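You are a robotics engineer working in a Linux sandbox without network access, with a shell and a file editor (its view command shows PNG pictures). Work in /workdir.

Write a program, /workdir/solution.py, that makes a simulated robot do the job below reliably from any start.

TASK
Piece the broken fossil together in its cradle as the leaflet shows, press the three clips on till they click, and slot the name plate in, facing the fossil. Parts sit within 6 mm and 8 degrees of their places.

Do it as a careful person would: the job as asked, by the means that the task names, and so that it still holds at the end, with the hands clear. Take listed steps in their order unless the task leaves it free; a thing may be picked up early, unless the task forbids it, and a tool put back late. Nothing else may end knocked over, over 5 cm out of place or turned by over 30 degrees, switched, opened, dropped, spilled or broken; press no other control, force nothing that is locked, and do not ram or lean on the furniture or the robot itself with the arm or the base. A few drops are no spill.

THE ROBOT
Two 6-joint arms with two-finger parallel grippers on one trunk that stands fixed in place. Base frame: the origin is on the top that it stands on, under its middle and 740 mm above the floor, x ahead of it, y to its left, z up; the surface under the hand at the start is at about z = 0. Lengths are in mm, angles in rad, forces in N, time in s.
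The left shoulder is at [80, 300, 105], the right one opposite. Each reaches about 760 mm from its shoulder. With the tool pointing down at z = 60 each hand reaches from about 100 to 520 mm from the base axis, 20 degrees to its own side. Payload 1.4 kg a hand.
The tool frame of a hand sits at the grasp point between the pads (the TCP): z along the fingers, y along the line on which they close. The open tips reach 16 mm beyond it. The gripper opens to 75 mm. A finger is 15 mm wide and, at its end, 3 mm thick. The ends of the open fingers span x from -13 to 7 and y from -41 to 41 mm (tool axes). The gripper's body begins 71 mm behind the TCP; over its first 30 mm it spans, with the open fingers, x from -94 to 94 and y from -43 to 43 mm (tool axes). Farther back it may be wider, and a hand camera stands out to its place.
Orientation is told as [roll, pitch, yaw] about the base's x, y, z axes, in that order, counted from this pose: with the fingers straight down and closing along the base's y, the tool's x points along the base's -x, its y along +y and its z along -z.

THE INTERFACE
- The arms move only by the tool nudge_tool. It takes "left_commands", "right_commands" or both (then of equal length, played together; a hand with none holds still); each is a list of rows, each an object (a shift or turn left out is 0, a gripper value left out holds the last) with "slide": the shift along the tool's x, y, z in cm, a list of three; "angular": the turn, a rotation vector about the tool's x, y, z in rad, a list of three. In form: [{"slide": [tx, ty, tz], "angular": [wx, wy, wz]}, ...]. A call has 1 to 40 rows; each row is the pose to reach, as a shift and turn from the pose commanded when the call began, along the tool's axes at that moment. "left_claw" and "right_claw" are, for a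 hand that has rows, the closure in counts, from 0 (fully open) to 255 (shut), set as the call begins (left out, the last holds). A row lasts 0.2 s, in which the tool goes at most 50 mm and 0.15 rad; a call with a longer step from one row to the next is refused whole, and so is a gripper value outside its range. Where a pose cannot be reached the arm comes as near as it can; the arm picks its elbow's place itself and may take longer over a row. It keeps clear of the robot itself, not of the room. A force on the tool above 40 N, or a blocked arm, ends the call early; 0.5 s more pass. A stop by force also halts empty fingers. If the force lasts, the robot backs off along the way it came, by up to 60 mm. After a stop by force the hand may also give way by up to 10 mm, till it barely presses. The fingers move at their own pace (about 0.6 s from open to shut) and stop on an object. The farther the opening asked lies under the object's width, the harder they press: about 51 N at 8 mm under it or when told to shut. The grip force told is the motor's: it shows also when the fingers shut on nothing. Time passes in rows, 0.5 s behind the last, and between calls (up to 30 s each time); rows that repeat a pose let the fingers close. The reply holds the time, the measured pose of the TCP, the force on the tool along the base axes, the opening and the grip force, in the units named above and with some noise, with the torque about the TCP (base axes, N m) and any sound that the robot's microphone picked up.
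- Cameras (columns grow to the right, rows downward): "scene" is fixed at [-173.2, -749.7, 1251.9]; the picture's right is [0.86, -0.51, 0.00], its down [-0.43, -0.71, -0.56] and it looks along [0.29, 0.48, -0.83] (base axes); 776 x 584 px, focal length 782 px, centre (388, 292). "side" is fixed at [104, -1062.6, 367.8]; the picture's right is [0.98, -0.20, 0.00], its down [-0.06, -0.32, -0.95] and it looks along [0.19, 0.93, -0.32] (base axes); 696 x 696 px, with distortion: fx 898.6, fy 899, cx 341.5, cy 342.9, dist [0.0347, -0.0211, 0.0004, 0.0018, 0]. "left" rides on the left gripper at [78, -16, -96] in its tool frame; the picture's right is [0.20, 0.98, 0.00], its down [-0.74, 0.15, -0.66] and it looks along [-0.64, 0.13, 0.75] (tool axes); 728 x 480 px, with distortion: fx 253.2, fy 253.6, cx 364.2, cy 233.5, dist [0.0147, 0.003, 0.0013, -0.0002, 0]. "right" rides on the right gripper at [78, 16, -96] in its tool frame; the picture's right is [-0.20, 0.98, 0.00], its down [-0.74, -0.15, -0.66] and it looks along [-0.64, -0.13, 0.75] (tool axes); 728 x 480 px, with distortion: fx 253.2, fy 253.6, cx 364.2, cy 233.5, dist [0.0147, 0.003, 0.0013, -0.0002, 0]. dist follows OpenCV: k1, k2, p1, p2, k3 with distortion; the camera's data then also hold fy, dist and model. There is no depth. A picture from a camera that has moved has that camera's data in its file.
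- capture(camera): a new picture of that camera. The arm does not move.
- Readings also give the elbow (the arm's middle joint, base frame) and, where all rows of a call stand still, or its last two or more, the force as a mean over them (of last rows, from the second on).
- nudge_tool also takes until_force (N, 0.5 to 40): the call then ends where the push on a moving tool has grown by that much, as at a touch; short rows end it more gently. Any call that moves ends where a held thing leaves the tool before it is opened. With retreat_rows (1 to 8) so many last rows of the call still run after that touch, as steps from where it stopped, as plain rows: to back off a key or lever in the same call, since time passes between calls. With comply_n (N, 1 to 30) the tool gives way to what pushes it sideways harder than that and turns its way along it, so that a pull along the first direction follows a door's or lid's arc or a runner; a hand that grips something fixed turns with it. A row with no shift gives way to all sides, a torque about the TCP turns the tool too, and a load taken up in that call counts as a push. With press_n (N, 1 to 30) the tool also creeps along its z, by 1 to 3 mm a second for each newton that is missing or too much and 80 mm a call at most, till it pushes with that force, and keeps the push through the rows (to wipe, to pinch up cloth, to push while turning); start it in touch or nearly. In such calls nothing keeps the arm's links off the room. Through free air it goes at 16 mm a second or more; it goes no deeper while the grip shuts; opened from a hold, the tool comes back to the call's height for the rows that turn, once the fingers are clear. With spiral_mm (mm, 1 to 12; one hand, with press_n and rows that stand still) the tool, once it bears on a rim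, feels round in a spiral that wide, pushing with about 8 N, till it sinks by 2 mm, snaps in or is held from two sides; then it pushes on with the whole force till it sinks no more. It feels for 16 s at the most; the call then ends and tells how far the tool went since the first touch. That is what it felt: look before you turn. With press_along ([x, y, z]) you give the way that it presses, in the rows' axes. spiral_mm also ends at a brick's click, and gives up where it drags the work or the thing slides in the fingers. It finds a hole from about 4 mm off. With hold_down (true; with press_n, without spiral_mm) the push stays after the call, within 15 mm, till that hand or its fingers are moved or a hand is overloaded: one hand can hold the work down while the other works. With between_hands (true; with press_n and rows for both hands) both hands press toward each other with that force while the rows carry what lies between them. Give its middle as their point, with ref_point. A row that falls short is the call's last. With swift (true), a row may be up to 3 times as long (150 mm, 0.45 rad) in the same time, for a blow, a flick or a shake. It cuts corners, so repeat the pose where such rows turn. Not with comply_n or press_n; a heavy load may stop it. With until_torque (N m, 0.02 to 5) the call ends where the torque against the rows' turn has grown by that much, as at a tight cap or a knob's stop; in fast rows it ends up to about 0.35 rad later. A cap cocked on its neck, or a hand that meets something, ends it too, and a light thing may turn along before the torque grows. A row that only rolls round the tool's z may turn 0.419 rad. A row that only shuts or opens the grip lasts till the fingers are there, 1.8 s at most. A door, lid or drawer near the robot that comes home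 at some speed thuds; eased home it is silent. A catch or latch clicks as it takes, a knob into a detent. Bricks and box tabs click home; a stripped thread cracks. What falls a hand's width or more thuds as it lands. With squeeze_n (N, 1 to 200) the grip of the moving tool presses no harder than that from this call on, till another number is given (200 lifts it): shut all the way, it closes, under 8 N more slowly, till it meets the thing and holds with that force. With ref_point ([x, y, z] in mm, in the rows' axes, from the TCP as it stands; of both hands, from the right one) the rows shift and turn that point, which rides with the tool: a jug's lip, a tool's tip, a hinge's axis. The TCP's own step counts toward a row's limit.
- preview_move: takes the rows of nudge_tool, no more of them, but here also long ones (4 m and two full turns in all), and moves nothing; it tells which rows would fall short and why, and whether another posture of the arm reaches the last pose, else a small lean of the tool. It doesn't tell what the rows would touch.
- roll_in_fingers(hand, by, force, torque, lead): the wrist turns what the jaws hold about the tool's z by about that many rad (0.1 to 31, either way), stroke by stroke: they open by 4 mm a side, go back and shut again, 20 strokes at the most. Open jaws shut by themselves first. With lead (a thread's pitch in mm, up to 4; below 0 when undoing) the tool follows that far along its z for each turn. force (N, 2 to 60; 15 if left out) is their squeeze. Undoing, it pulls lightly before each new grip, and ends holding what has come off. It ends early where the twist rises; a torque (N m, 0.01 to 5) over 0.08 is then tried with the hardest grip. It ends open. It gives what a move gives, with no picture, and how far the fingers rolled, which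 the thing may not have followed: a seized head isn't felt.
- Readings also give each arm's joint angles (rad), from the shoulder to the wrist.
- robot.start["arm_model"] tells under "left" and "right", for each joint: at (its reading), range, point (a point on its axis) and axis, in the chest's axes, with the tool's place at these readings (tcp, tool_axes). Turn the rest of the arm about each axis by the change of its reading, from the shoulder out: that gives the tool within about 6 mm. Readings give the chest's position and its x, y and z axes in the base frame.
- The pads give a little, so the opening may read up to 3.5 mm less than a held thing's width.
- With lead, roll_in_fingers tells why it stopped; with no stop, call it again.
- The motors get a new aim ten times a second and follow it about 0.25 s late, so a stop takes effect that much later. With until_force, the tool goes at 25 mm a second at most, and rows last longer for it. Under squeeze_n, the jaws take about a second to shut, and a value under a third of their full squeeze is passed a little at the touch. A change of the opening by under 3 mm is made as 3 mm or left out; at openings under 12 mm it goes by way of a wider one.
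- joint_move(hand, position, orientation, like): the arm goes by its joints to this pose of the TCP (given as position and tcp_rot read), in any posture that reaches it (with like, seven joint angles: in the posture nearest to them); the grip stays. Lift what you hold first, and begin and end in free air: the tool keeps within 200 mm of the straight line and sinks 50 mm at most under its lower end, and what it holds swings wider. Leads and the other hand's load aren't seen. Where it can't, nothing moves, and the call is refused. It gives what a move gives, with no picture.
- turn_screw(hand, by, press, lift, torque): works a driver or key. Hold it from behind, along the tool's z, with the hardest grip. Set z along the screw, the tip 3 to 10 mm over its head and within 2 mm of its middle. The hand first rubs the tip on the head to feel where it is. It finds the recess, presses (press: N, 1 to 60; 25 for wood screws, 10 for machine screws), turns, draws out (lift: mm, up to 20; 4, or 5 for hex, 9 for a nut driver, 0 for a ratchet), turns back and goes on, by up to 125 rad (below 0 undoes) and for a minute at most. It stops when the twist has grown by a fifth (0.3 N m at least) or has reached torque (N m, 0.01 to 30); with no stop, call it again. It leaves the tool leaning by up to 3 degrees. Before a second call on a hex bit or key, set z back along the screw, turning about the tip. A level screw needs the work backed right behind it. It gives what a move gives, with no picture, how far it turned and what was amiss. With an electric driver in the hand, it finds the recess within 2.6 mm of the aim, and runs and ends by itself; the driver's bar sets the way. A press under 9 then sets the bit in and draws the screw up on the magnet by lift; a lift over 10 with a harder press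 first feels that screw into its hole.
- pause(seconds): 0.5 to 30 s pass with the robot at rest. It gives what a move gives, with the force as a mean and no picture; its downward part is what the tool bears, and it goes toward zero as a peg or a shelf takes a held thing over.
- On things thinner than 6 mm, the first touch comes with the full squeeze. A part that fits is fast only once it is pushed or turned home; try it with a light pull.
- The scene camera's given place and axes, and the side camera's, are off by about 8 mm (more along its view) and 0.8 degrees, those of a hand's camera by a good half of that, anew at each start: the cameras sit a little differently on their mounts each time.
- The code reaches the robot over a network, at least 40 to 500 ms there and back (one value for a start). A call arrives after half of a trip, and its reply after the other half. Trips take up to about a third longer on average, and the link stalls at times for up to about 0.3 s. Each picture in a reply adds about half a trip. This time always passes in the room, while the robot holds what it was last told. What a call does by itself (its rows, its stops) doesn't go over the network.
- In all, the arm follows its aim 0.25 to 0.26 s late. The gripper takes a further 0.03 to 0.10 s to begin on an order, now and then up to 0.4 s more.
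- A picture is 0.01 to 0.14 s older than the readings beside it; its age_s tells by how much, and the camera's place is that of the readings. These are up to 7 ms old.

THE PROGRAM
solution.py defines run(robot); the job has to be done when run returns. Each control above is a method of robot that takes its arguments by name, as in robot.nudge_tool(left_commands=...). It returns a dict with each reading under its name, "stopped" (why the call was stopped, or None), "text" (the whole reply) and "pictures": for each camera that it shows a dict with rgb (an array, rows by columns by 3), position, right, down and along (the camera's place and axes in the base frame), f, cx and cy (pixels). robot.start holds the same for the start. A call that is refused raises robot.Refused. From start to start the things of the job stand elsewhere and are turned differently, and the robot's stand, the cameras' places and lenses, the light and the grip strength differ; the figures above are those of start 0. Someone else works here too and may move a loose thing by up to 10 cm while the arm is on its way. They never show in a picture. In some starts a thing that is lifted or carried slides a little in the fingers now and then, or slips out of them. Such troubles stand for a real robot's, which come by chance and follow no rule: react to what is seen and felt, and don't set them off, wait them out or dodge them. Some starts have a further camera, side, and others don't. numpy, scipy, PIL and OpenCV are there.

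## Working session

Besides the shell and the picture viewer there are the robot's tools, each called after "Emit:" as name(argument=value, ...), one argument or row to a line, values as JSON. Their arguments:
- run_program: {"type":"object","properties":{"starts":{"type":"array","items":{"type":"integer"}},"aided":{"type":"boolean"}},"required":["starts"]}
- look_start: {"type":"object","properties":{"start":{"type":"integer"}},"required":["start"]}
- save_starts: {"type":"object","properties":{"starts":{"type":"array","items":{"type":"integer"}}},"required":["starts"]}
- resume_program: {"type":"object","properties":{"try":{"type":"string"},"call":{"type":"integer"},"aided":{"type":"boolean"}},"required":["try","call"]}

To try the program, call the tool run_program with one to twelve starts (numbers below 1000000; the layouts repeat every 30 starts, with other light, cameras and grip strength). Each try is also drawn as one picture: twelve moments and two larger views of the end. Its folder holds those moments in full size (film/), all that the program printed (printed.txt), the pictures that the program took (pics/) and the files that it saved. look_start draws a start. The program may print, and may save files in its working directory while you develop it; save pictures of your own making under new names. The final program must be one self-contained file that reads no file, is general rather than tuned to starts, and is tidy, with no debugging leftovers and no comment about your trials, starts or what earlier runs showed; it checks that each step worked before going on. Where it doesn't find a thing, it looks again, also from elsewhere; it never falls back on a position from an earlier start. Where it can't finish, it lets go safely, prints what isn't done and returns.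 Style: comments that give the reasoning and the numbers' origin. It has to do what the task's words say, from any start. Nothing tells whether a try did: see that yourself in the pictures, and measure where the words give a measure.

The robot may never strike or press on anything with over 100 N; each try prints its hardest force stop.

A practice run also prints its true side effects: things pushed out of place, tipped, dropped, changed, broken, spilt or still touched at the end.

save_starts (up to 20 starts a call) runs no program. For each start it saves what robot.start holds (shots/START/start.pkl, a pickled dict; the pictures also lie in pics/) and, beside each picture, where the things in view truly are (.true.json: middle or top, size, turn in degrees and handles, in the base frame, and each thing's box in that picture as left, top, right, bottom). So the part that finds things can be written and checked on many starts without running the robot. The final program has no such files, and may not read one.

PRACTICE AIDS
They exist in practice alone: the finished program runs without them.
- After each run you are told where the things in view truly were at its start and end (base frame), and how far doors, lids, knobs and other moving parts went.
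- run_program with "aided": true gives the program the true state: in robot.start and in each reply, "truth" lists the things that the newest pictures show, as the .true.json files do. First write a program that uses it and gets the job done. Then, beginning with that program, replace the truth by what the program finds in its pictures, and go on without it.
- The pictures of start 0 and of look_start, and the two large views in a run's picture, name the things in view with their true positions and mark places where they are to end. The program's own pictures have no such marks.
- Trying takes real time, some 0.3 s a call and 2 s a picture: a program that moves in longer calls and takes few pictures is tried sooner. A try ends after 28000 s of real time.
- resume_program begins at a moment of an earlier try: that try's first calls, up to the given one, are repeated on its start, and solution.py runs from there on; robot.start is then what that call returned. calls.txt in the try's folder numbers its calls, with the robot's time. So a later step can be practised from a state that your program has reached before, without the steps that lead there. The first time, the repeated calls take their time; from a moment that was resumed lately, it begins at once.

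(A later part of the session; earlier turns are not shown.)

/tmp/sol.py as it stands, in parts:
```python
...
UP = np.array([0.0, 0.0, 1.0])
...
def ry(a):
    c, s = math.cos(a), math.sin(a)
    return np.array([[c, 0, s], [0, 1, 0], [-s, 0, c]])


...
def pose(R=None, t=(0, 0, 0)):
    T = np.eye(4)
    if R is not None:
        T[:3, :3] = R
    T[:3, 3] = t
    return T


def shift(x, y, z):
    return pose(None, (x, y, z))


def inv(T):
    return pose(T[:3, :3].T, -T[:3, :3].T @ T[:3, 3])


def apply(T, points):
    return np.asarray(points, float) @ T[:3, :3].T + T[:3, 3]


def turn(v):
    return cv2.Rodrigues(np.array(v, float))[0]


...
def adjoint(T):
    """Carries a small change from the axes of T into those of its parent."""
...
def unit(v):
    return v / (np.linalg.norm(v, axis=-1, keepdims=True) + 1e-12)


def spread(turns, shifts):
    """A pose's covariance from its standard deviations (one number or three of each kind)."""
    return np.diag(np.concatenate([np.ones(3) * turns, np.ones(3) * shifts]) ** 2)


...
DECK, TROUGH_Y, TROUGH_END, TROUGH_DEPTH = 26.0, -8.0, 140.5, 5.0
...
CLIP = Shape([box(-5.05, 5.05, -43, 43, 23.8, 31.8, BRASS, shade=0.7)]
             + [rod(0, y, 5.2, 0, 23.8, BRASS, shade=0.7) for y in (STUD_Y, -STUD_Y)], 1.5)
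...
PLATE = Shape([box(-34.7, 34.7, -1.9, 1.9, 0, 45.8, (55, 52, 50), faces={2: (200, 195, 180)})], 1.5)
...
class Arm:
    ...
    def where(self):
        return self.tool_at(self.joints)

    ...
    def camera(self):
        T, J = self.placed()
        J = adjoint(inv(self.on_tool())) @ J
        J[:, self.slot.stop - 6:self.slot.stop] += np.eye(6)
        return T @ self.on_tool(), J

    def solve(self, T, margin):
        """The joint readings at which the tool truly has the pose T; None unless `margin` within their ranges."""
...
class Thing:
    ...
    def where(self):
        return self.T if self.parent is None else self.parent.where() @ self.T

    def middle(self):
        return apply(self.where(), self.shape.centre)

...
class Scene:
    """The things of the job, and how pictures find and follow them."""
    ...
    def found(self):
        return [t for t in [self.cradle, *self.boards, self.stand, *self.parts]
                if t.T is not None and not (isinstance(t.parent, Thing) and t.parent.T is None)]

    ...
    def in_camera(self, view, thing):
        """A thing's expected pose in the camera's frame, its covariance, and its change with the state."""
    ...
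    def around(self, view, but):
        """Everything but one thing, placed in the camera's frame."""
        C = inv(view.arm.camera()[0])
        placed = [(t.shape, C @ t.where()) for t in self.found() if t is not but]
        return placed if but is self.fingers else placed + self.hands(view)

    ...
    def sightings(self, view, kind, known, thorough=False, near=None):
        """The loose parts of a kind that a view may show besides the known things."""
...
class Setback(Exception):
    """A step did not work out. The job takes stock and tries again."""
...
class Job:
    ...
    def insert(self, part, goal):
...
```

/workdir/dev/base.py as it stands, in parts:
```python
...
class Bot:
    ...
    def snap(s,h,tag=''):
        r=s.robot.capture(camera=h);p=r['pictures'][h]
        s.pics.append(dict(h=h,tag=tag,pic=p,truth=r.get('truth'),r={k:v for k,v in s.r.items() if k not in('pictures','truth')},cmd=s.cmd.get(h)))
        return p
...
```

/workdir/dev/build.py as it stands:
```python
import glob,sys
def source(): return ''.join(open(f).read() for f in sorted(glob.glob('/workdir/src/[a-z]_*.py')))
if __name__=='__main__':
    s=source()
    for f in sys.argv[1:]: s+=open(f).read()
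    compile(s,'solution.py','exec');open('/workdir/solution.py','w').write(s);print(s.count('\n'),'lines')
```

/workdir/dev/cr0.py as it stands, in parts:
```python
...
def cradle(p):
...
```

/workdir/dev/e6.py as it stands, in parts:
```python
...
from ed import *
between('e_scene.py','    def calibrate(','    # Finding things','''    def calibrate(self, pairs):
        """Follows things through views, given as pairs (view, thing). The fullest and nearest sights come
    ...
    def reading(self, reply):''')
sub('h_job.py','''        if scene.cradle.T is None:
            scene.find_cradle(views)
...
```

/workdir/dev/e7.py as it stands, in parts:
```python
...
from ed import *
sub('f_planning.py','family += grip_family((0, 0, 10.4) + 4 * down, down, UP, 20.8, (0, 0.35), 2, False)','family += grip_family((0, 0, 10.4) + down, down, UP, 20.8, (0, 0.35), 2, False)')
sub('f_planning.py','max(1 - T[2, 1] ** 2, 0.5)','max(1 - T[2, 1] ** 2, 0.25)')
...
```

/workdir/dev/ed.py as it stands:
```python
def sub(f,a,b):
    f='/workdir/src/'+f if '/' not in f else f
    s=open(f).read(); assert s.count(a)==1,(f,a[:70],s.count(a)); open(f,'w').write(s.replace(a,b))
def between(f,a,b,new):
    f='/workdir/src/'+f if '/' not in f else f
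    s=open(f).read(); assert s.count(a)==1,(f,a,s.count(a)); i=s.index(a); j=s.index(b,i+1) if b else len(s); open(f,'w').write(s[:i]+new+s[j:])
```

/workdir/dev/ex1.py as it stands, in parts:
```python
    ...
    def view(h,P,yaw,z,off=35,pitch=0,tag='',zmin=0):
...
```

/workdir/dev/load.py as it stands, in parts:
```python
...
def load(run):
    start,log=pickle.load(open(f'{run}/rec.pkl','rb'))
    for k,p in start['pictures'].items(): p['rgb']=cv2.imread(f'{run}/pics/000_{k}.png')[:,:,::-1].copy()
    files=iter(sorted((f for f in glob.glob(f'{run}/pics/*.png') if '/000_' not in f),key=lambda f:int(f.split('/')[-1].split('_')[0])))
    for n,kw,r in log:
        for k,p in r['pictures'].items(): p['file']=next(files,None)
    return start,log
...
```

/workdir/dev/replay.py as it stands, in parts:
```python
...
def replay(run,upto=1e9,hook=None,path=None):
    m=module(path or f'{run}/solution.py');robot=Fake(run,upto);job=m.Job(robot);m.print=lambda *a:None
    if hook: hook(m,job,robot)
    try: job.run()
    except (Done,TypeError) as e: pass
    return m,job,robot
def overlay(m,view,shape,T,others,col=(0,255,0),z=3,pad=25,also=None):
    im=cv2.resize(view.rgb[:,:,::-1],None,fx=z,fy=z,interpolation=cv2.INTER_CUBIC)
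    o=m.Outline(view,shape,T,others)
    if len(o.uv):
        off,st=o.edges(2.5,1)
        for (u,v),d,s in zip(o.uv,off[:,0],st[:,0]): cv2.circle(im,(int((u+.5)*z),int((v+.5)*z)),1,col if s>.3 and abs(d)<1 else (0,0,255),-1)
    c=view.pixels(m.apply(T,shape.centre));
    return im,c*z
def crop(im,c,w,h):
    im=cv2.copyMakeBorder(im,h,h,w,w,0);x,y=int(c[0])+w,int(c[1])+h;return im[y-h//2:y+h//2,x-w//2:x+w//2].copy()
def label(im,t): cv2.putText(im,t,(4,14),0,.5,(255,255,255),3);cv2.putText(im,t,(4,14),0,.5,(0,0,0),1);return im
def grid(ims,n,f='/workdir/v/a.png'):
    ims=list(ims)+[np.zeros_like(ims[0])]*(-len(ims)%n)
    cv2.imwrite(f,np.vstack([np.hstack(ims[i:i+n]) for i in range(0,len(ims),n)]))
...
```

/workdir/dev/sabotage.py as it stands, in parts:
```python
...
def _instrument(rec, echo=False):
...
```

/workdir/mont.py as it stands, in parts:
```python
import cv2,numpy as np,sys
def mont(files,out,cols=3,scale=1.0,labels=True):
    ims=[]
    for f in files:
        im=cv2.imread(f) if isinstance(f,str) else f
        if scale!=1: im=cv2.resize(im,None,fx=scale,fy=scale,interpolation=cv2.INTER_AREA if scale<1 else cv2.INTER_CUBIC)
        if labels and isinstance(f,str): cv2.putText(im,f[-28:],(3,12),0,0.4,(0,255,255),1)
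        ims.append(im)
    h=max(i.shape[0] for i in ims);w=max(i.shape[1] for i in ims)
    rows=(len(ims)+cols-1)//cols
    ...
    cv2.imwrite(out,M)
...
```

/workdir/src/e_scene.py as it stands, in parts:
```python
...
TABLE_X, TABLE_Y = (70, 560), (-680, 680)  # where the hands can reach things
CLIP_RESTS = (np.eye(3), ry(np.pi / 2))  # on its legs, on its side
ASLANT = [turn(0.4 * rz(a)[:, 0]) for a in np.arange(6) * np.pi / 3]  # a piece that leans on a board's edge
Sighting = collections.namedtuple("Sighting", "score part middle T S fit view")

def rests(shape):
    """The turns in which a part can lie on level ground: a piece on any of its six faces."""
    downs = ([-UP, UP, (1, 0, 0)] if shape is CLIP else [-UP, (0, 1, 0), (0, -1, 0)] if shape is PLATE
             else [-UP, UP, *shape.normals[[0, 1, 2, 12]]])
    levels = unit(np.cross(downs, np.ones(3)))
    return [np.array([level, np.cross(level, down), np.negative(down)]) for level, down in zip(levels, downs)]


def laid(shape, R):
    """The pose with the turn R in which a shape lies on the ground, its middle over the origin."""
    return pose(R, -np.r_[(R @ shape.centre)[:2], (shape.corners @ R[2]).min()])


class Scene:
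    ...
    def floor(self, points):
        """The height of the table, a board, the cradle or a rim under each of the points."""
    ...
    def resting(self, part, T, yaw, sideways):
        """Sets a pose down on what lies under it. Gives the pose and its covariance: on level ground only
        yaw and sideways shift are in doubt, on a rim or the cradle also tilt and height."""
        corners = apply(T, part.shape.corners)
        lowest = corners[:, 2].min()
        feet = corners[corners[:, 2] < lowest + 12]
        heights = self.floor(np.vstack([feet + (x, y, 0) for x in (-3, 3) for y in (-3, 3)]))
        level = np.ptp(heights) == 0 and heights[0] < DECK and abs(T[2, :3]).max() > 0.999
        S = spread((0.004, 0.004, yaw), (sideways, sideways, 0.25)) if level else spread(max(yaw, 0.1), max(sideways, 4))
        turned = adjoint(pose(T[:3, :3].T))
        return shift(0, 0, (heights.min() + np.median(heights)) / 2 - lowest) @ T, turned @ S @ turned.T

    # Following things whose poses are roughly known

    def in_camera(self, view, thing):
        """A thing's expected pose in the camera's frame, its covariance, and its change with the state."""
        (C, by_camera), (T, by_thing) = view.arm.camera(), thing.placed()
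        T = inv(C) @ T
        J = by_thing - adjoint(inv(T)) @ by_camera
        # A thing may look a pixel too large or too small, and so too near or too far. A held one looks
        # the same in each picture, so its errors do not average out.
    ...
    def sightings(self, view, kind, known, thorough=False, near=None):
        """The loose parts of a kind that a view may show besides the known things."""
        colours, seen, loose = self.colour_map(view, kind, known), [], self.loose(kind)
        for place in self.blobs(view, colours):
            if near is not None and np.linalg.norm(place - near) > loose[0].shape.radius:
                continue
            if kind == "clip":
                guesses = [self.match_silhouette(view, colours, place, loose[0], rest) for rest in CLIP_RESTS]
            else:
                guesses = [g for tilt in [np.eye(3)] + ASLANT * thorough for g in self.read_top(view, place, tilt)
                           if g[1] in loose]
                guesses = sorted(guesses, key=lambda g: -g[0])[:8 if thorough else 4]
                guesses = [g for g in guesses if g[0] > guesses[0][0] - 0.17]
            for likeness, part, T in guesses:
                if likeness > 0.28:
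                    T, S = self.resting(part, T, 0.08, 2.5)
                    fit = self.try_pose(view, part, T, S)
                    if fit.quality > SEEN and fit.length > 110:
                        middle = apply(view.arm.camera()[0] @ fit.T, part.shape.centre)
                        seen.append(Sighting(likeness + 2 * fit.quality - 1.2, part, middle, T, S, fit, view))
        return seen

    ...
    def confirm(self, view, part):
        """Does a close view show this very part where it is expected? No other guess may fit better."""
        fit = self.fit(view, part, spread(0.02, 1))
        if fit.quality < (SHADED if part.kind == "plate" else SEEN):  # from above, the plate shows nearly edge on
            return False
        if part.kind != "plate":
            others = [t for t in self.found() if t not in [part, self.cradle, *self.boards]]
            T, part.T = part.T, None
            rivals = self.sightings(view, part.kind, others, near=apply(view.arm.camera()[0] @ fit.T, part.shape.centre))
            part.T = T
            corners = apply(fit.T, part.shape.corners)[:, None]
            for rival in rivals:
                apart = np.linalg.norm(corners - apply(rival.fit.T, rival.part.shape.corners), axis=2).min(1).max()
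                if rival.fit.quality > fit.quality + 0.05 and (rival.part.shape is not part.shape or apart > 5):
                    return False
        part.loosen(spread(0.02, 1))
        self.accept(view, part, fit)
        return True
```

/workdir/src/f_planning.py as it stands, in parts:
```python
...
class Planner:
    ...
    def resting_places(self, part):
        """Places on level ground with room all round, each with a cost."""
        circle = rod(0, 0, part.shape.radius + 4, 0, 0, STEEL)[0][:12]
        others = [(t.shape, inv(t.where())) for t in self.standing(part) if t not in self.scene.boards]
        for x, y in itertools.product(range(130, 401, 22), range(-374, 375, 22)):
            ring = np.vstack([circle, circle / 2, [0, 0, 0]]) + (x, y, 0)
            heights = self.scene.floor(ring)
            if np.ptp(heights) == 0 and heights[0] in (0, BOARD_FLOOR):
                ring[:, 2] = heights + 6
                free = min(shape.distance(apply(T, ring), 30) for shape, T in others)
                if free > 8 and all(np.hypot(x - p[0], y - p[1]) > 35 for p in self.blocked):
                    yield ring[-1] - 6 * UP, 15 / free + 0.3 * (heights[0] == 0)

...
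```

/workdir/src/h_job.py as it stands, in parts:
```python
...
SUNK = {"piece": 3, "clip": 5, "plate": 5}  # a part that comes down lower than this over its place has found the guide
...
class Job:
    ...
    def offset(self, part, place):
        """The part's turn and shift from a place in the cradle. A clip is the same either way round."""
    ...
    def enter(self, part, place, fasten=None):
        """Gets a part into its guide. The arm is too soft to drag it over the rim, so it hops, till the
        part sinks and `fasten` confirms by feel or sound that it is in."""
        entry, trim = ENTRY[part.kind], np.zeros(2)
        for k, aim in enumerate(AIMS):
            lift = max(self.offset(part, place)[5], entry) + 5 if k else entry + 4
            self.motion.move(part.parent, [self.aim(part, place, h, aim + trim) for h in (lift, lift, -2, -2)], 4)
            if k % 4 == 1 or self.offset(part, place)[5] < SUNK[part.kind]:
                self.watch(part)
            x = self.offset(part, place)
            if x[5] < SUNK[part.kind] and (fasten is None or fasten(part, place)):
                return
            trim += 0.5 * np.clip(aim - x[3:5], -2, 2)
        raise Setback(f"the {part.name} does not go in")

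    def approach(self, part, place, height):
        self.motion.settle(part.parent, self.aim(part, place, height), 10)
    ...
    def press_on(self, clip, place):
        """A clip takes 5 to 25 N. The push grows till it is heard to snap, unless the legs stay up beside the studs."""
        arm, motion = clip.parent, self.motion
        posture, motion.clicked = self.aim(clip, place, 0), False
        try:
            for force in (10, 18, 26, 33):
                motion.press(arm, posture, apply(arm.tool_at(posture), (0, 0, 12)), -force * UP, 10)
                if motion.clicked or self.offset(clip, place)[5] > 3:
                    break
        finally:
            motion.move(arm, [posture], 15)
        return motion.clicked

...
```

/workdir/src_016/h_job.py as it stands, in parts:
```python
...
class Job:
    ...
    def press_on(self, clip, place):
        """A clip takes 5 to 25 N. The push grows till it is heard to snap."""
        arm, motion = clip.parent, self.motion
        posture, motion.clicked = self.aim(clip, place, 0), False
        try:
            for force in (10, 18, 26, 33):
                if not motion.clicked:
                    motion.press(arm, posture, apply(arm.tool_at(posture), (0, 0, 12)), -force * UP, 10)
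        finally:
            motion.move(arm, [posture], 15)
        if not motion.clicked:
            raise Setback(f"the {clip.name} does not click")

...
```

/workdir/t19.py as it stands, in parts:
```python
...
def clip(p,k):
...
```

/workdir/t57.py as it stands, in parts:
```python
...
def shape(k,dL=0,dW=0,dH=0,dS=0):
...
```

```bash
cd /workdir && cat dev/replay.py; cat > t65.py <<'E'
import sys; sys.path.insert(0,'/workdir/dev')
from load import *
run='runs/'+sys.argv[1]; a,b=int(sys.argv[2]),int(sys.argv[3]); pat=sys.argv[4]
start,log=load(run)
for i,(n,kw,r) in enumerate(log,1):
    if a<=i<=b and n=='capture' and 'truth' in r:
        tr=r['truth']; tr=tr['things'] if isinstance(tr,dict) else tr
        print(i,[(t['name'],np.round(t.get('centre',t.get('top')),1).tolist(),t.get('yaw'),t.get('tilt')) for t in tr if any(p in t['name'] for p in pat.split('|'))])
E
python t65.py 019_start55 452 500 'clip|cradle'
```

```text
"""Replays a run with its own solution.py, and keeps a record of every fit that follow/confirm made."""
import sys,glob,pickle,importlib.util,copy,os,numpy as np,cv2
sys.path[:0]=['/workdir/dev','/workdir']
from mont import mont
np.set_printoptions(precision=2,suppress=True,linewidth=170)
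def module(path):
    sp=importlib.util.spec_from_file_location('runsol',path);m=importlib.util.module_from_spec(sp);sp.loader.exec_module(m);return m
class Done(BaseException): pass
class Fake:
    class Refused(Exception): pass
    def __init__(s,run,upto=1e9):
        s.start,s.rec=pickle.load(open(f'{run}/rec.pkl','rb'));s.log=[];s.upto=upto
        for k,p in s.start['pictures'].items(): p['rgb']=cv2.imread(f'{run}/pics/000_{k}.png')[:,:,::-1].copy()
        files=iter(sorted((f for f in glob.glob(f'{run}/pics/*.png') if '/000_' not in f),key=lambda f:int(f.split('/')[-1].split('_')[0])))
        for n,kw,r in s.rec:
            for k,p in r['pictures'].items(): p['file']=next(files,None)
    def __getattr__(s,name):
        def call(**kw):
            if len(s.log)>=min(len(s.rec),s.upto): raise Done
            n,k,r=s.rec[len(s.log)];s.log.append((n,k,r))
            assert n==name,(len(s.log),n,name)
            for p in r['pictures'].values(): s.file=p['file']
            return {**r,'pictures':{c:{**p,'rgb':cv2.imread(p['file'])[:,:,::-1].copy()} for c,p in r['pictures'].items()}}
        return call
def replay(run,upto=1e9,hook=None,path=None):
    m=module(path or f'{run}/solution.py');robot=Fake(run,upto);job=m.Job(robot);m.print=lambda *a:None
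    if hook: hook(m,job,robot)
    try: job.run()
    except (Done,TypeError) as e: pass
    return m,job,robot
def overlay(m,view,shape,T,others,col=(0,255,0),z=3,pad=25,also=None):
    im=cv2.resize(view.rgb[:,:,::-1],None,fx=z,fy=z,interpolation=cv2.INTER_CUBIC)
    o=m.Outline(view,shape,T,others)
    if len(o.uv):
        off,st=o.edges(2.5,1)
        for (u,v),d,s in zip(o.uv,off[:,0],st[:,0]): cv2.circle(im,(int((u+.5)*z),int((v+.5)*z)),1,col if s>.3 and abs(d)<1 else (0,0,255),-1)
    c=view.pixels(m.apply(T,shape.centre));
    return im,c*z
def crop(im,c,w,h):
    im=cv2.copyMakeBorder(im,h,h,w,w,0);x,y=int(c[0])+w,int(c[1])+h;return im[y-h//2:y+h//2,x-w//2:x+w//2].copy()
def label(im,t): cv2.putText(im,t,(4,14),0,.5,(255,255,255),3);cv2.putText(im,t,(4,14),0,.5,(0,0,0),1);return im
def grid(ims,n,f='/workdir/v/a.png'):
    ims=list(ims)+[np.zeros_like(ims[0])]*(-len(ims)%n)
    cv2.imwrite(f,np.vstack([np.hstack(ims[i:i+n]) for i in range(0,len(ims),n)]))
def show(run,calls,kinds=None,w=480,h=400,n=3,z=3,path=None):
    ims=[]
    def hook(m,job,robot):
        for name in ('follow','confirm'):
            def new(s,view,thing,*a,old=getattr(m.Scene,name)):
                r=old(s,view,thing,*a)
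                if len(robot.log) in calls and (thing.kind in kinds if kinds else thing in s.parts) and thing.T is not None:
                    im,c=overlay(m,view,thing.shape,s.in_camera(view,thing)[0],s.around(view,thing),z=z)
                    if 0<c[0]<728*z and 0<c[1]<480*z: ims.append(label(crop(im,c,w,h),'%d %s %s'%(len(robot.log),thing.name[:8],r)))
                return r
            setattr(m.Scene,name,new)
    replay(run,max(calls),hook,path);grid(ims,n)
def whole(run,calls,kinds,box=(100,0,628,320),z=2,n=1,path=None):
    ims={}
    def hook(m,job,robot):
        for name in ('follow','confirm'):
            def new(s,view,thing,*a,old=getattr(m.Scene,name)):
                r=old(s,view,thing,*a)
                if len(robot.log) in calls:
                    im=cv2.resize(view.rgb[:,:,::-1],None,fx=z,fy=z,interpolation=cv2.INTER_CUBIC)
                    for t in s.found():
                        if t.kind in kinds:
                            o=m.Outline(view,t.shape,s.in_camera(view,t)[0],s.around(view,t))
                            if len(o.uv):
                                off,st=o.edges(2.5,1)
                                for (u,v),d,q in zip(o.uv,off[:,0],st[:,0]): cv2.circle(im,(int((u+.5)*z),int((v+.5)*z)),1,(0,255,0) if q>.3 and abs(d)<1 else (0,0,255),-1)
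                    ims[len(robot.log)]=label(im[box[1]*z:box[3]*z,box[0]*z:box[2]*z].copy(),str(len(robot.log)))
                return r
            setattr(m.Scene,name,new)
    replay(run,max(calls),hook,path);grid(list(ims.values()),n)
453 [('fossil cradle', [314.0, -63.0, 18.0], -173.0, 0), ('bridge clip', [221.0, -66.0, 42.0], 7.0, 0), ('bridge clip', [313.0, -56.0, 48.0], 7.0, 0), ('bridge clip', [313.0, -341.0, 21.0], 2.0, 7), ('clip board', [336.0, -453.0, 9.0], -91.0, 0)]
455 [('fossil cradle', [314.0, -63.0, 18.0], -173.0, 0), ('bridge clip', [221.0, -66.0, 42.0], 7.0, 0), ('bridge clip', [313.0, -55.0, 43.0], 7.0, 0), ('bridge clip', [313.0, -341.0, 21.0], 2.0, 7), ('clip board', [336.0, -453.0, 9.0], -91.0, 0)]
463 [('fossil cradle', [314.0, -63.0, 18.0], -173.0, 0), ('bridge clip', [221.0, -66.0, 42.0], 7.0, 0), ('bridge clip', [313.0, -55.0, 42.0], 7.0, 0), ('bridge clip', [313.0, -341.0, 21.0], 2.0, 7), ('clip board', [336.0, -453.0, 9.0], -91.0, 0)]
465 [('fossil cradle', [314.0, -63.0, 18.0], -173.0, 0), ('bridge clip', [221.0, -66.0, 42.0], 7.0, 0), ('bridge clip', [313.0, -55.0, 42.0], 7.0, 0), ('bridge clip', [313.0, -341.0, 21.0], 2.0, 7), ('clip board', [336.0, -453.0, 9.0], -91.0, 0)]
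467 [('fossil cradle', [314.0, -63.0, 18.0], -173.0, 0), ('bridge clip', [221.0, -66.0, 42.0], 7.0, 0), ('bridge clip', [313.0, -55.0, 42.0], 7.0, 0), ('bridge clip', [313.0, -341.0, 21.0], 2.0, 7), ('clip board', [336.0, -453.0, 9.0], -91.0, 0)]
471 [('fossil cradle', [314.0, -63.0, 18.0], -173.0, 0), ('bridge clip', [221.0, -66.0, 42.0], 7.0, 0), ('bridge clip', [313.0, -55.0, 42.0], 7.0, 0), ('bridge clip', [317.0, -341.0, 98.0], 2.0, 9), ('clip board', [336.0, -453.0, 9.0], -91.0, 0)]
474 [('fossil cradle', [314.0, -63.0, 18.0], -173.0, 0), ('bridge clip', [221.0, -66.0, 42.0], 7.0, 0), ('bridge clip', [313.0, -55.0, 42.0], 7.0, 0), ('bridge clip', [403.0, -50.0, 99.0], 7.0, 1)]
476 [('fossil cradle', [314.0, -63.0, 18.0], -173.0, 0), ('bridge clip', [221.0, -66.0, 42.0], 7.0, 0), ('bridge clip', [313.0, -55.0, 42.0], 7.0, 0), ('bridge clip', [404.0, -47.0, 65.0], 7.0, 0)]
478 [('fossil cradle', [314.0, -63.0, 18.0], -173.0, 0), ('bridge clip', [221.0, -66.0, 42.0], 7.0, 0), ('bridge clip', [313.0, -55.0, 42.0], 7.0, 0), ('bridge clip', [405.0, -48.0, 57.0], 7.0, 0)]
480 [('fossil cradle', [314.0, -63.0, 18.0], -173.0, 0), ('bridge clip', [221.0, -66.0, 42.0], 7.0, 0), ('bridge clip', [313.0, -55.0, 42.0], 7.0, 0), ('bridge clip', [406.0, -47.0, 49.0], 7.0, 1)]
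487 [('fossil cradle', [314.0, -63.0, 18.0], -173.0, 0), ('bridge clip', [221.0, -66.0, 42.0], 7.0, 0), ('bridge clip', [313.0, -55.0, 42.0], 7.0, 0), ('bridge clip', [405.0, -47.0, 49.0], 7.0, 1)]
494 [('fossil cradle', [314.0, -63.0, 18.0], -173.0, 0), ('bridge clip', [221.0, -66.0, 42.0], 7.0, 0), ('bridge clip', [313.0, -55.0, 42.0], 7.0, 0), ('bridge clip', [406.0, -47.0, 49.0], 7.0, 1)]
```

```bash
cd /workdir && grep -n "clip 3" runs/019_start55/trace.txt | head -14 | cut -c1-170; grep SABOT runs/019_start55/trace.txt; python t65.py 019_start55 1 452 'bridge' | awk '{print}' | grep -o -E "^[0-9]+|\('bridge clip', \[[0-9.]+, -[345][0-9.]+, [0-9.]+\], [-0-9.]+, [0-9]+\)" | tr '\n' ' ' | sed -E "s/ ([0-9]+) \(/\n\1 (/g; s/'bridge clip', //g" | awk '{k=$0; sub(/^[0-9 ]+/,"",k); sub(/\)[0-9 ]+$/,")",k); if(k!=p) print; p=k}' | cut -c1-150 | head -20; cat > t66.py <<'E'
import sys; sys.path.insert(0,'/workdir/dev')
from replay import *
run='runs/019_start55'
def hook(m,job,robot):
    for name in ('follow','confirm'):
        def new(s,view,thing,*a,old=getattr(m.Scene,name),name=name):
            b=thing.middle() if thing.T is not None else None
            sd=np.sqrt(np.diag(s.kalman.P[thing.slot,thing.slot]))
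            r=old(s,view,thing,*a)
            if thing is s.clips[2] and len(robot.log)>400: print(len(robot.log),name,r,b,'->',thing.middle(),'sd',sd[:3]*57,sd[3:],'up',thing.where()[:3,2],'cradle',s.cradle.T[:3,3],[x.T[:3,3] for x in s.boards])
            return r
        setattr(m.Scene,name,new)
replay(run,476,hook)
E
OMP_NUM_THREADS=1 timeout 550 python t66.py
```

```text
15: 34    clip 3 [304 -344 20] yaw -178 tilt 6
407:301     see clip 3 True 0.89 0.95 L232 [0.0 -0.6 0.0][0.4 1.1 2.7] 
623:457   ENTERED clip 3
624:460 ==== INSTALL clip 3 t=847
626:460 PICK clip 3
628:463     see clip 3 False 0.67 L409  
629:463 PRINT Trying again: the clip 3 is not where it was.
631:463 PICK clip 3
633:465     see clip 3 True 0.87 L274 [-0.0 0.7 -0.7][-0.6 2.1 -2.0] 
636:467     see clip 3 True 0.83 0.60 L303 [-3.1 1.7 -0.2][-1.2 -1.5 2.0] 
639:471     see clip 3 True 0.84 0.84 L378 [-5.1 0.7 -0.2][0.4 -2.4 1.0] inhand [-5.1 0.7 -0.2][0.4 -2.4 1.0]
641:471 INSERT clip 3
642:474     see clip 3 True 0.75 0.75 L366 [0.1 -0.3 -0.1][0.2 -0.4 0.3] inhand [0.1 -0.3 -0.1][0.2 -0.4 0.3]
654:480 PRESS_ON clip 3
112 PRINT SABOTAGE piece 3 from the wide end f 0.79 [ 27. -48.  74.]
180 PRINT SABOTAGE piece 5 from the wide end f 0.75 [-38.  87.  73.]
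403 PRINT SABOTAGE clip 2 f 0.77 [  4. -15.  95.]
981 PRINT SABOTAGE name plate f 0.72 [-46. 166.  76.]
3 ([202.0, -458.0, 21.0], -84.0, 7) ([306.0, -534.0, 15.0], 90.0, 90) ([313.0, -341.0, 21.0], 2.0, 7)
70 ([201.0, -458.0, 21.0], -84.0, 7) ([306.0, -534.0, 15.0], 88.0, 90) ([313.0, -341.0, 21.0], 2.0, 7)
178 ([201.0, -458.0, 21.0], -84.0, 7) ([306.0, -534.0, 15.0], 93.0, 90) ([313.0, -341.0, 21.0], 2.0, 7)
307 ([201.0, -458.0, 21.0], -84.0, 7) ([306.0, -534.0, 15.0], 89.0, 90) ([313.0, -341.0, 21.0], 2.0, 7)
366 ([200.0, -456.0, 91.0], -84.0, 7) ([306.0, -534.0, 15.0], 87.0, 90) ([313.0, -341.0, 21.0], 2.0, 7)
369 ([306.0, -534.0, 15.0], 87.0, 90) ([313.0, -341.0, 21.0], 2.0, 7)
389 ([305.0, -534.0, 78.0], 32.0, 90) ([313.0, -341.0, 21.0], 2.0, 7)
392 ([313.0, -341.0, 21.0], 2.0, 7)
408 ([297.0, -45.0, 45.0], -7.0, 34) ([313.0, -341.0, 21.0], 2.0, 7)
442 ([280.0, -42.0, 86.0], -7.0, 32) ([313.0, -341.0, 21.0], 2.0, 7)
445 ([311.0, -56.0, 90.0], 6.0, 1) ([313.0, -341.0, 21.0], 2.0, 7)
448 ([313.0, -58.0, 58.0], 7.0, 0) ([313.0, -341.0, 21.0], 2.0, 7)
450 ([314.0, -56.0, 49.0], 7.0, 0) ([313.0, -341.0, 21.0], 2.0, 7) Traceback (most recent call last):
  File "/workdir/t66.py", line 13, in <module>
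    replay(run,476,hook)
    ~~~~~~^^^^^^^^^^^^^^
  File "/workdir/dev/replay.py", line 28, in replay
    try: job.run()
         ~~~~~~~^^
  File "/workdir/runs/019_start55/solution.py", line 2116, in run
    self.work()
    ~~~~~~~~~^^
  File "/workdir/runs/019_start55/solution.py", line 2094, in work
    self.advance(part)
    ~~~~~~~~~~~~^^^^^^
  File "/workdir/runs/019_start55/solution.py", line 2083, in advance
    self.carry_on(part)
    ~~~~~~~~~~~~~^^^^^^
  File "/workdir/runs/019_start55/solution.py", line 2057, in carry_on
    self.insert(part, step.T)
    ~~~~~~~~~~~^^^^^^^^^^^^^^
  File "/workdir/runs/019_start55/solution.py", line 2003, in insert
    self.watch(part)
    ~~~~~~~~~~^^^^^^
  File "/workdir/runs/019_start55/solution.py", line 1912, in watch
    scene, view = self.scene, self.motion.look(part.parent)
                              ~~~~~~~~~~~~~~~~^^^^^^^^^^^^^
  File "/workdir/runs/019_start55/solution.py", line 1639, in look
    return View(arm, self.robot.capture(camera=arm.name)["pictures"][arm.name], self.scene.readings)
                     ~~~~~~~~~~~~~~~~~~^^^^^^^^^^^^^^^^^
  File "/workdir/dev/replay.py", line 21, in call
    assert n==name,(len(s.log),n,name)
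           ^^^^^^^
AssertionError: (113, 'nudge_tool', 'capture')
```

```bash
cd /workdir && sed -i 's/^def hook(m,job,robot):/def hook(m,job,robot):\n    m._instrument(robot); m.print=lambda *a:None/; s/len(robot.log)>400/len(robot.log)>0/' t66.py && OMP_NUM_THREADS=1 timeout 570 python t66.py 2>&1 | cut -c1-230 | tail -20
```

```text
34 follow True [ 304.16 -343.93   19.18] -> [ 304.2  -343.98   19.12] sd [0.63 0.96 0.36] [1.73 1.49 2.99] up [-0.02  0.1   1.  ] cradle [309.94 -66.02   0.03] [array([317.4 , 163.46,  -0.09]), array([ 325.2 , -456.6 ,   -0.04])]
34 follow True [ 304.2  -343.98   19.12] -> [ 303.84 -343.84   19.64] sd [0.48 0.64 0.28] [1.49 1.32 2.53] up [-0.02  0.1   0.99] cradle [309.95 -66.04   0.03] [array([317.4 , 163.45,  -0.09]), array([ 325.24, -456.62,   -0.04])]
34 follow True [ 303.84 -343.84   19.64] -> [ 303.73 -343.94   19.74] sd [0.44 0.55 0.27] [1.42 1.27 2.36] up [-0.02  0.1   0.99] cradle [309.97 -66.02   0.03] [array([317.41, 163.46,  -0.09]), array([ 325.25, -456.6 ,   -0.04])]
301 follow True [ 303.95 -343.49   19.78] -> [ 303.52 -344.15   22.55] sd [0.38 0.5  0.24] [1.11 0.93 1.74] up [-0.01  0.1   0.99] cradle [310.21 -65.98   0.01] [array([317.7 , 163.44,  -0.35]), array([ 325.36, -456.28,   -0.12])]
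463 confirm False [ 303.2  -344.31   22.49] -> [ 303.2  -344.31   22.49] sd [0.33 0.44 0.23] [1.07 0.8  1.03] up [-0.01  0.1   0.99] cradle [309.88 -66.23  -0.04] [array([317.28, 163.13,  -0.35]), array([ 325.07, -456.42,   -0.12]
465 confirm True [ 306.08 -340.87   13.45] -> [ 305.56 -338.84   11.57] sd [2.02 3.85 0.25] [2.24 1.49 2.7 ] up [ 0.06 -0.02  1.  ] cradle [309.88 -66.42  -0.04] [array([317.3 , 162.96,  -0.35]), array([ 325.02, -456.72,   -0.12])
467 follow True [ 305.58 -338.86   11.58] -> [ 305.19 -339.65   13.43] sd [1.67 3.25 0.24] [1.95 1.49 2.34] up [0.08 0.03 1.  ] cradle [309.88 -66.41  -0.04] [array([317.31, 162.97,  -0.35]), array([ 325.01, -456.7 ,   -0.12])]
471 follow True [ 306.8  -339.58   90.42] -> [ 307.5  -340.46   91.32] sd [1.49 1.14 1.14] [0.69 1.28 0.84] up [0.1  0.12 0.99] cradle [309.89 -66.41  -0.04] [array([317.31, 162.97,  -0.36]), array([ 325.01, -456.7 ,   -0.12])]
474 follow True [400.07 -50.86  92.66] -> [400.17 -51.24  92.94] sd [0.5  0.29 0.19] [0.24 0.68 0.73] up [-0.01 -0.    1.  ] cradle [309.89 -66.41  -0.04] [array([317.3 , 162.96,  -0.35]), array([ 325.01, -456.69,   -0.12])]
```

```bash
cd /workdir && cat > t67.py <<'E'
import sys; sys.path.insert(0,'/workdir/dev')
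from replay import *
run='runs/'+sys.argv[1]; calls=list(map(int,sys.argv[2:])); ims=[]
def hook(m,job,robot):
    m._instrument(robot); m.print=lambda *a:None
    def new(s,view,part,old=m.Scene.confirm):
        if len(robot.log) in calls:
            fit=s.fit(view,part,m.spread(0.02,1)); C=view.arm.camera()[0]
            others=[t for t in s.found() if t not in [part,s.cradle,*s.boards]]
            T0=s.in_camera(view,part)[0]
            T,part.T=part.T,None
            riv=s.sightings(view,part.kind,others,near=m.apply(C@fit.T,part.shape.centre)); part.T=T
            for nm,Tc,q in [('prior',T0,0),('own',fit.T,fit.quality)]+[('rival',r.fit.T,r.fit.quality) for r in riv]:
                im,c=overlay(m,view,part.shape,Tc,s.around(view,part),z=3)
                W=C@Tc; print(len(robot.log),nm,'%.2f'%q,m.apply(W,part.shape.centre),'up',W[:3,2])
                ims.append(label(crop(im,c,420,420),'%d %s %.2f'%(len(robot.log),nm,q)))
        return old(s,view,part)
    m.Scene.confirm=new
replay(run,max(calls),hook); grid(ims,4)
E
OMP_NUM_THREADS=1 timeout 570 python t67.py 019_start55 463 465 2>&1 | cut -c1-200 | tail -20
```

```text
463 prior 0.00 [ 303.2  -344.31   22.49] up [-0.01  0.1   0.99]
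463 own 0.67 [ 304.5  -343.74   19.72] up [0.04 0.11 0.99]
463 rival 0.87 [ 306.23 -340.19   12.1 ] up [ 0.04 -0.02  1.  ]
463 rival 0.53 [ 296.28 -338.34   16.38] up [0.99 0.04 0.14]
465 prior 0.00 [ 306.08 -340.87   13.45] up [ 0.04 -0.02  1.  ]
465 own 0.87 [ 305.69 -337.17    7.97] up [ 0.06 -0.02  1.  ]
465 rival 0.77 [ 306.09 -340.8    15.02] up [0.02 0.05 1.  ]
465 rival 0.51 [ 294.75 -336.44   17.16] up [1.   0.03 0.07]
465 rival 0.80 [ 306.86 -337.55    9.13] up [-0.02 -0.02  1.  ]
465 rival 0.51 [ 294.87 -335.64   14.91] up [1.   0.03 0.07]
```

View /workdir/v/a.png

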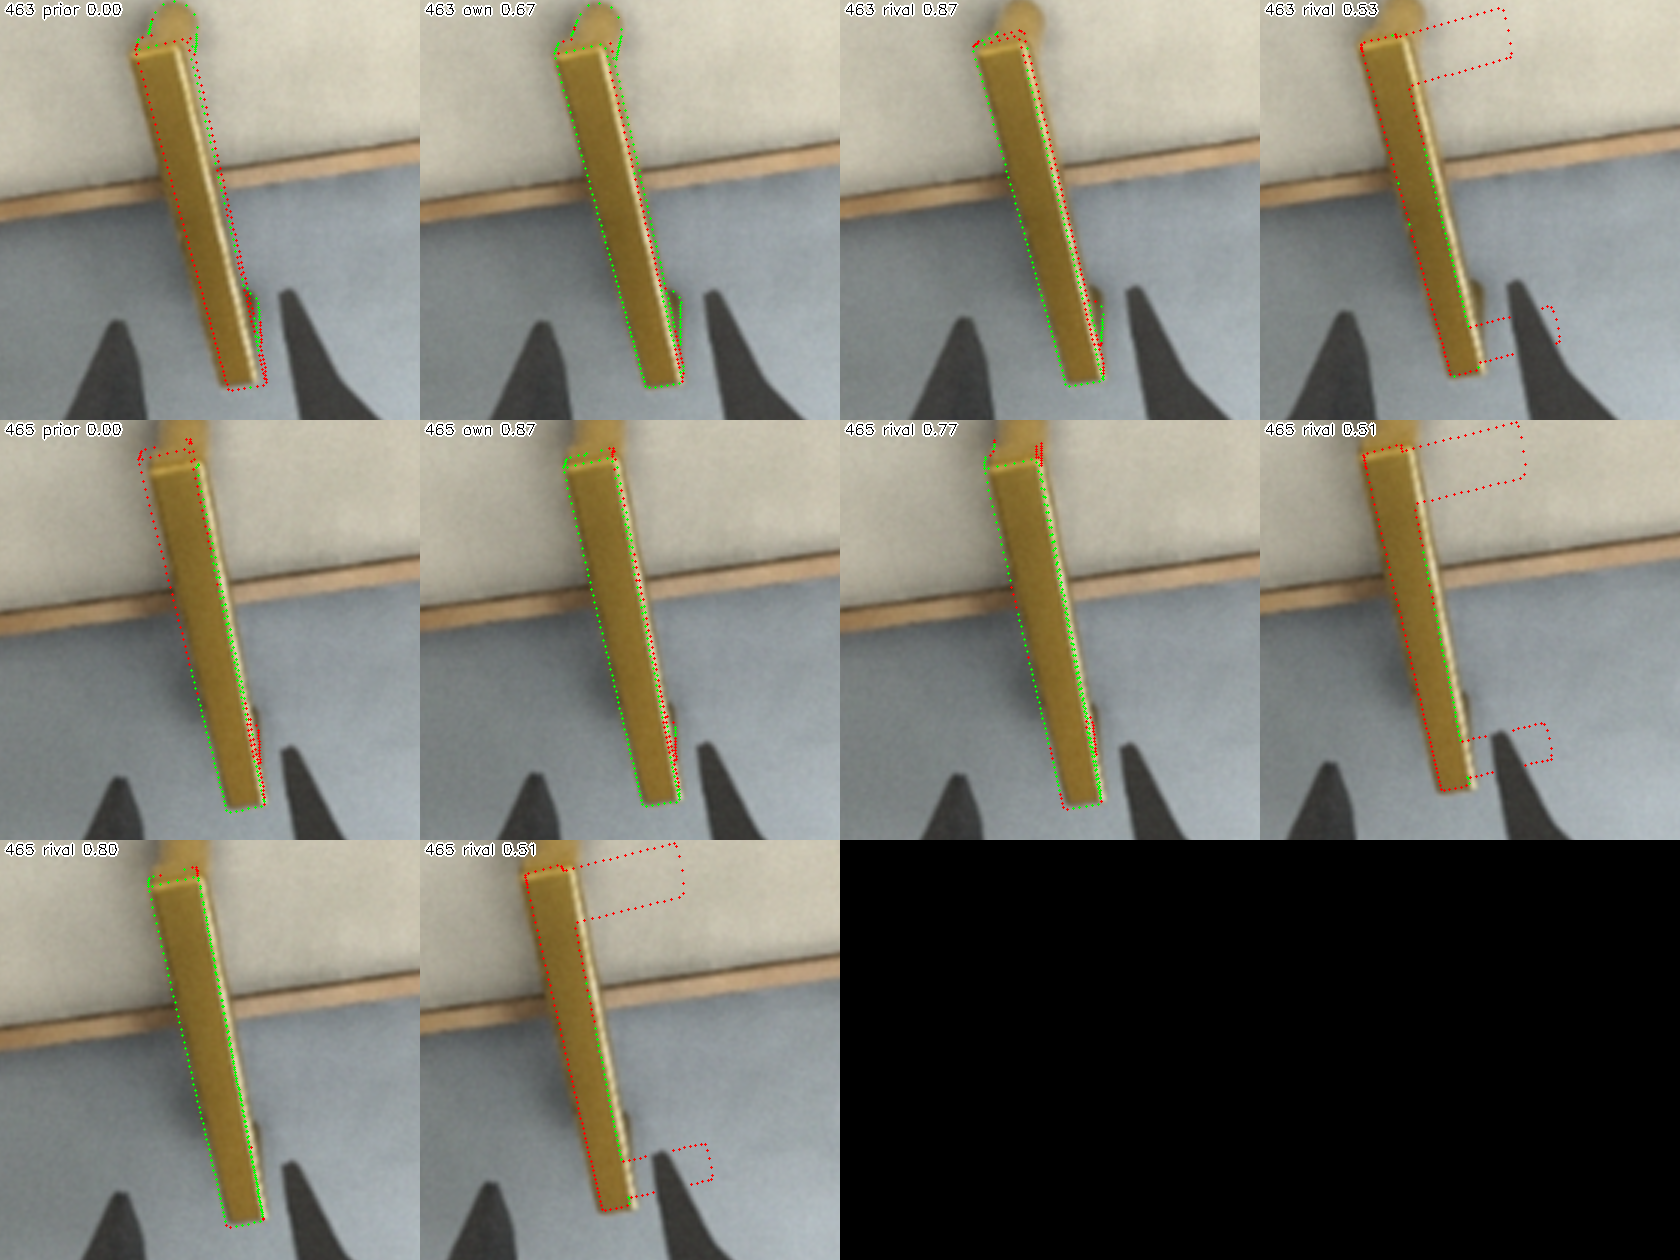

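```bash
cd /workdir && cp -r src src_019 && cat > dev/e8.py <<'E'
import sys; sys.path.insert(0,'/workdir/dev')
from ed import *
sub('e_scene.py',"CLIP_RESTS = (np.eye(3), ry(np.pi / 2))  # on its legs, on its side\n","")
between('e_scene.py','def rests(shape):','def laid(shape, R):','''def rests(shape):
    """The turns in which a part can lie on level ground: a clip on its legs, back or side, a piece on any face."""
    downs = ([-UP, UP, (1, 0, 0)] if shape is CLIP else [-UP, (0, 1, 0), (0, -1, 0)] if shape is PLATE
             else [-UP, UP, *shape.normals[[0, 1, 2, 12]]])
    levels = unit(np.cross(downs, np.ones(3)))
    return [np.array([level, np.cross(level, down), np.negative(down)]) for level, down in zip(levels, downs)]


''')
sub('e_scene.py',"for rest in CLIP_RESTS]","for rest in rests(CLIP)]")
between('e_scene.py','        corners = apply(T, part.shape.corners)\n        lowest = corners[:, 2].min()','    # Following things whose','''        corners = apply(T, part.shape.corners)
        lowest = corners[:, 2].min()
        feet = np.vstack([corners[corners[:, 2] < lowest + 12] + (x, y, 0) for x in (-3, 3) for y in (-3, 3)])
        heights, middle = self.floor(feet), feet.mean(0)
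        level = np.ptp(heights) == 0 and heights[0] < DECK and abs(T[2, :3]).max() > 0.999
        height = (heights.min() + np.median(heights)) / 2
        if part.kind != "piece":  # it is long enough to bridge a step, and slopes with it
            spans = (feet - middle)[:, :2]
            dx, dy = np.linalg.solve(spans.T @ spans + 100 * len(feet) * np.eye(2), spans.T @ heights)
            T, height = pose(turn((dy, -dx, 0)), middle) @ shift(*-middle) @ T, heights.mean()
        S = spread((0.004, 0.004, yaw), (sideways, sideways, 0.25)) if level else spread(max(yaw, 0.1), max(sideways, 4))
        turned = adjoint(pose(T[:3, :3].T))
        return shift(0, 0, height - lowest) @ T, turned @ S @ turned.T

''')
sub('e_scene.py','''                if rival.fit.quality > fit.quality + 0.05 and (rival.part.shape is not part.shape or apart > 5):
                    return False
''','''                explains_more = rival.fit.quality * rival.fit.length > fit.quality * fit.length
                if rival.fit.quality > fit.quality + 0.05:
                    if rival.part.shape is not part.shape or apart > 5 and explains_more:
                        return False
''')
sub('f_planning.py','''        """Places on level ground with room all round, each with a cost."""''','''        """Places on level ground with room all round, each with a cost. Close to the robot few grips are left."""''')
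sub('f_planning.py',"15 / free + 0.3 * (heights[0] == 0)","15 / free + 0.3 * (heights[0] == 0) + max(0, 230 - x) / 60")
sub('h_job.py','''                return
            trim += 0.5 * np.clip(aim - x[3:5], -2, 2)
        raise Setback(f"the {part.name} does not go in")
''','''                return
            if part.kind == "clip" and not SUNK["clip"] <= x[5] < entry + 2.5:
                self.mend_depth(part, entry - x[5])
            trim += 0.5 * np.clip(aim - x[3:5], -2, 2)
        raise Setback(f"the {part.name} does not go in")

    def mend_depth(self, clip, rise):
        """A clip that does not snap stands on its studs, whatever height the pictures gave. What one camera
        tells poorly is distance, so the error is mended along the line of sight."""
        sight = clip.middle() - clip.parent.camera()[0][:3, 3]
        clip.T = inv(clip.parent.where()) @ shift(*sight * rise / sight[2]) @ clip.where()
''')
sub('h_job.py','''The push grows till it is heard to snap, unless the legs stay up beside the studs."""''','''The push grows till it is heard to snap."""''')
sub('h_job.py',"if motion.clicked or self.offset(clip, place)[5] > 3:","if motion.clicked:")
E
python dev/e8.py && cat t63.py && for r in runs/01[5-9]_*; do echo -n "$(basename $r) "; grep -E "^ *[0-9]+ +(hop|PRESS_ON|press|TEXT \['heard: snap|ENTERED clip|INSERT clip)" $r/trace.txt | awk '/INSERT clip/{on=1; printf "| "} on&&/hop/{s=$0; sub(/\] F.*/,"",s); n=split(s,a," "); printf "%s ",a[n]} on&&/press /{printf "p"} on&&/snap/{printf "*"} /ENTERED/{on=0}' | cut -c1-170; echo; done | grep -v '^$'
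```

```text
import sys,os,time; sys.path.insert(0,'dev')
from replay import *
def ev(run,path):
    m=module(path);robot=Fake(run,60);job=m.Job(robot);m.print=lambda *a:None
    log=[];old=m.Scene.accept
    def new(s,view,thing,fit):
        if thing.kind in('cradle','board'):
            T,S,J=s.in_camera(view,thing);x=m.change(T,fit.T);log.append((x@np.linalg.solve(S,x),fit.quality))
        old(s,view,thing,fit)
    m.Scene.accept=new
    job.survey();S=job.scene;th=robot.start['truth']
    A=[];B=[]
    for t in [S.cradle,*S.boards,*S.parts]:
        if t.T is None: continue
        c=[np.array(x['centre'],float) for x in th if t.kind in x['name'].replace('bridge clip','clip!').replace('clip board','board').replace('clip!','clip')]
        p=t.middle();A.append(p[:2]);B.append(min(c,key=lambda q:np.linalg.norm(q-p))[:2])
    A=np.array(A);B=np.array(B);a=A-A.mean(0);b=B-B.mean(0);u,_,v=np.linalg.svd(a.T@b);r=np.linalg.norm(a@u@v-b,axis=1)
    log=np.array(log)
    return 'n%d abs %2.0f rel %4.1f fits %2d chi %2.0f minq %.2f'%(len(A),np.linalg.norm(A-B,axis=1).max(),r.max(),len(log),log[:,0].max(),log[:,1].min())
runs=sorted(sum((glob.glob('runs/'+a+'*') for a in sys.argv[2:]),[]))
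for run in runs[int(sys.argv[1])::2]:
    print(run[5:],ev(run,'solution.py'),flush=True)
015_start16 
015_start24 | 0.8 | 2.1 | 2.4 
015_start3 | 4.9 3.0 | 3.2 | 0.8 
015_start7 
015_start8 
016_start11 | 0.9 | 1.2 | 2.6 
016_start16 | 0.9 | 1.0 | 0.0 
016_start24 | 1.6 | 3.6 3.5 4.2 4.3 4.4 4.1 4.4 6.1 4.3 4.2 4.5 4.4 4.9 4.3 5.1 4.5 4.9 6.8 7.4 7.8 9.2 7.7 9.6 | 5.8 5.7 6.2 6.2 7.8 6.1 6.3 7.8 6.5 7.7 8.0 6.7 8.3 8.2 8.5 6.9 6.9 
016_start27 | 1.2 | 1.6 | 1.0 
016_start7 | 1.3 | 1.0 | 4.9 4.4 1.0 
016_start8 | 0.5 | 8.7 2.2 | 1.1 
017_start0 | -0.2 pp*p| 1.0 *p| 1.7 p*p
017_start1 | 0.7 *p| 0.3 *p| -0.2 p*p
017_start19 | 5.3 6.6 4.9 *p| 2.7 p*p| 4.2 p*p
017_start2 | 1.0 p*p| 0.8 *p| 2.7 *p
017_start24 | 0.7 p*p| 4.4 *p| | | 0.6 *p
017_start27 | 0.6 p*p| 1.9 *p| 1.1 *p
017_start3 | 7.3 6.2 7.2 5.1 6.0 6.8 1.4 p*p| 0.8 p*p| 5.0 1.4 *p
017_start8 | 3.4 *p| 0.9 p*p| 2.5 p*p
018_start34 | 1.1 p*p| 0.8 *p| 1.5 p*p
018_start35 | 6.0 5.5 6.1 5.9 5.7 4.8 1.8 p*p| 0.8 *p| 0.4 p*p
018_start36 | 0.1 *p| 2.6 *p| 0.5 *p
018_start39 | 0.5 *p| 0.7 p*p| 1.1 p*p
018_start40 | 0.6 p*p| 2.1 p*p| 0.3 *p
018_start42 | 7.8 7.5 2.1 p*p| 1.3 *p| -0.5 *p
018_start43 | 1.9 p*p| 0.7 p*p| 1.0 *p
018_start44 
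018_start45 | 6.0 2.1 p*p| 2.4 *p| 0.2 ppp*p
018_start47 | 0.4 *p| 2.0 p*p| 0.8 *p
019_start48 | | 1.1 *p| 1.0 *p| 5.3 5.0 5.2 4.8 *p
019_start50 
019_start51 | -0.0 p*p| -0.2 *p| | 1.5 pppp-0.6 pppp-0.9 pppp0.6 pppp0.6 pppp-0.1 pppp1.1 pppp0.0 pppp0.7 pppp0.1 pppp0.8 pppp0.3 pppp1.3 pppp1.0 pppp0.2 pppp-0.9 pppp1.5 pppp0.0 ppp
019_start52 | | 0.9 *p| 2.7 *p| 2.0 p*p
019_start53 | | 1.7 *p| 0.8 *p| 1.3 p*p
019_start55 | 0.4 p*p| | 9.1 7.4 3.4 *p| 1.8 pppp1.4 pppp1.7 pppp1.6 pppp1.5 pppp1.6 pppp1.5 pppp1.2 pppp1.6 pppp1.9 pppp1.7 pppp1.5 pppp1.8 pppp1.9 pppp1.6 pppp1.6 pppp1.5 pp| 1.8 p
```

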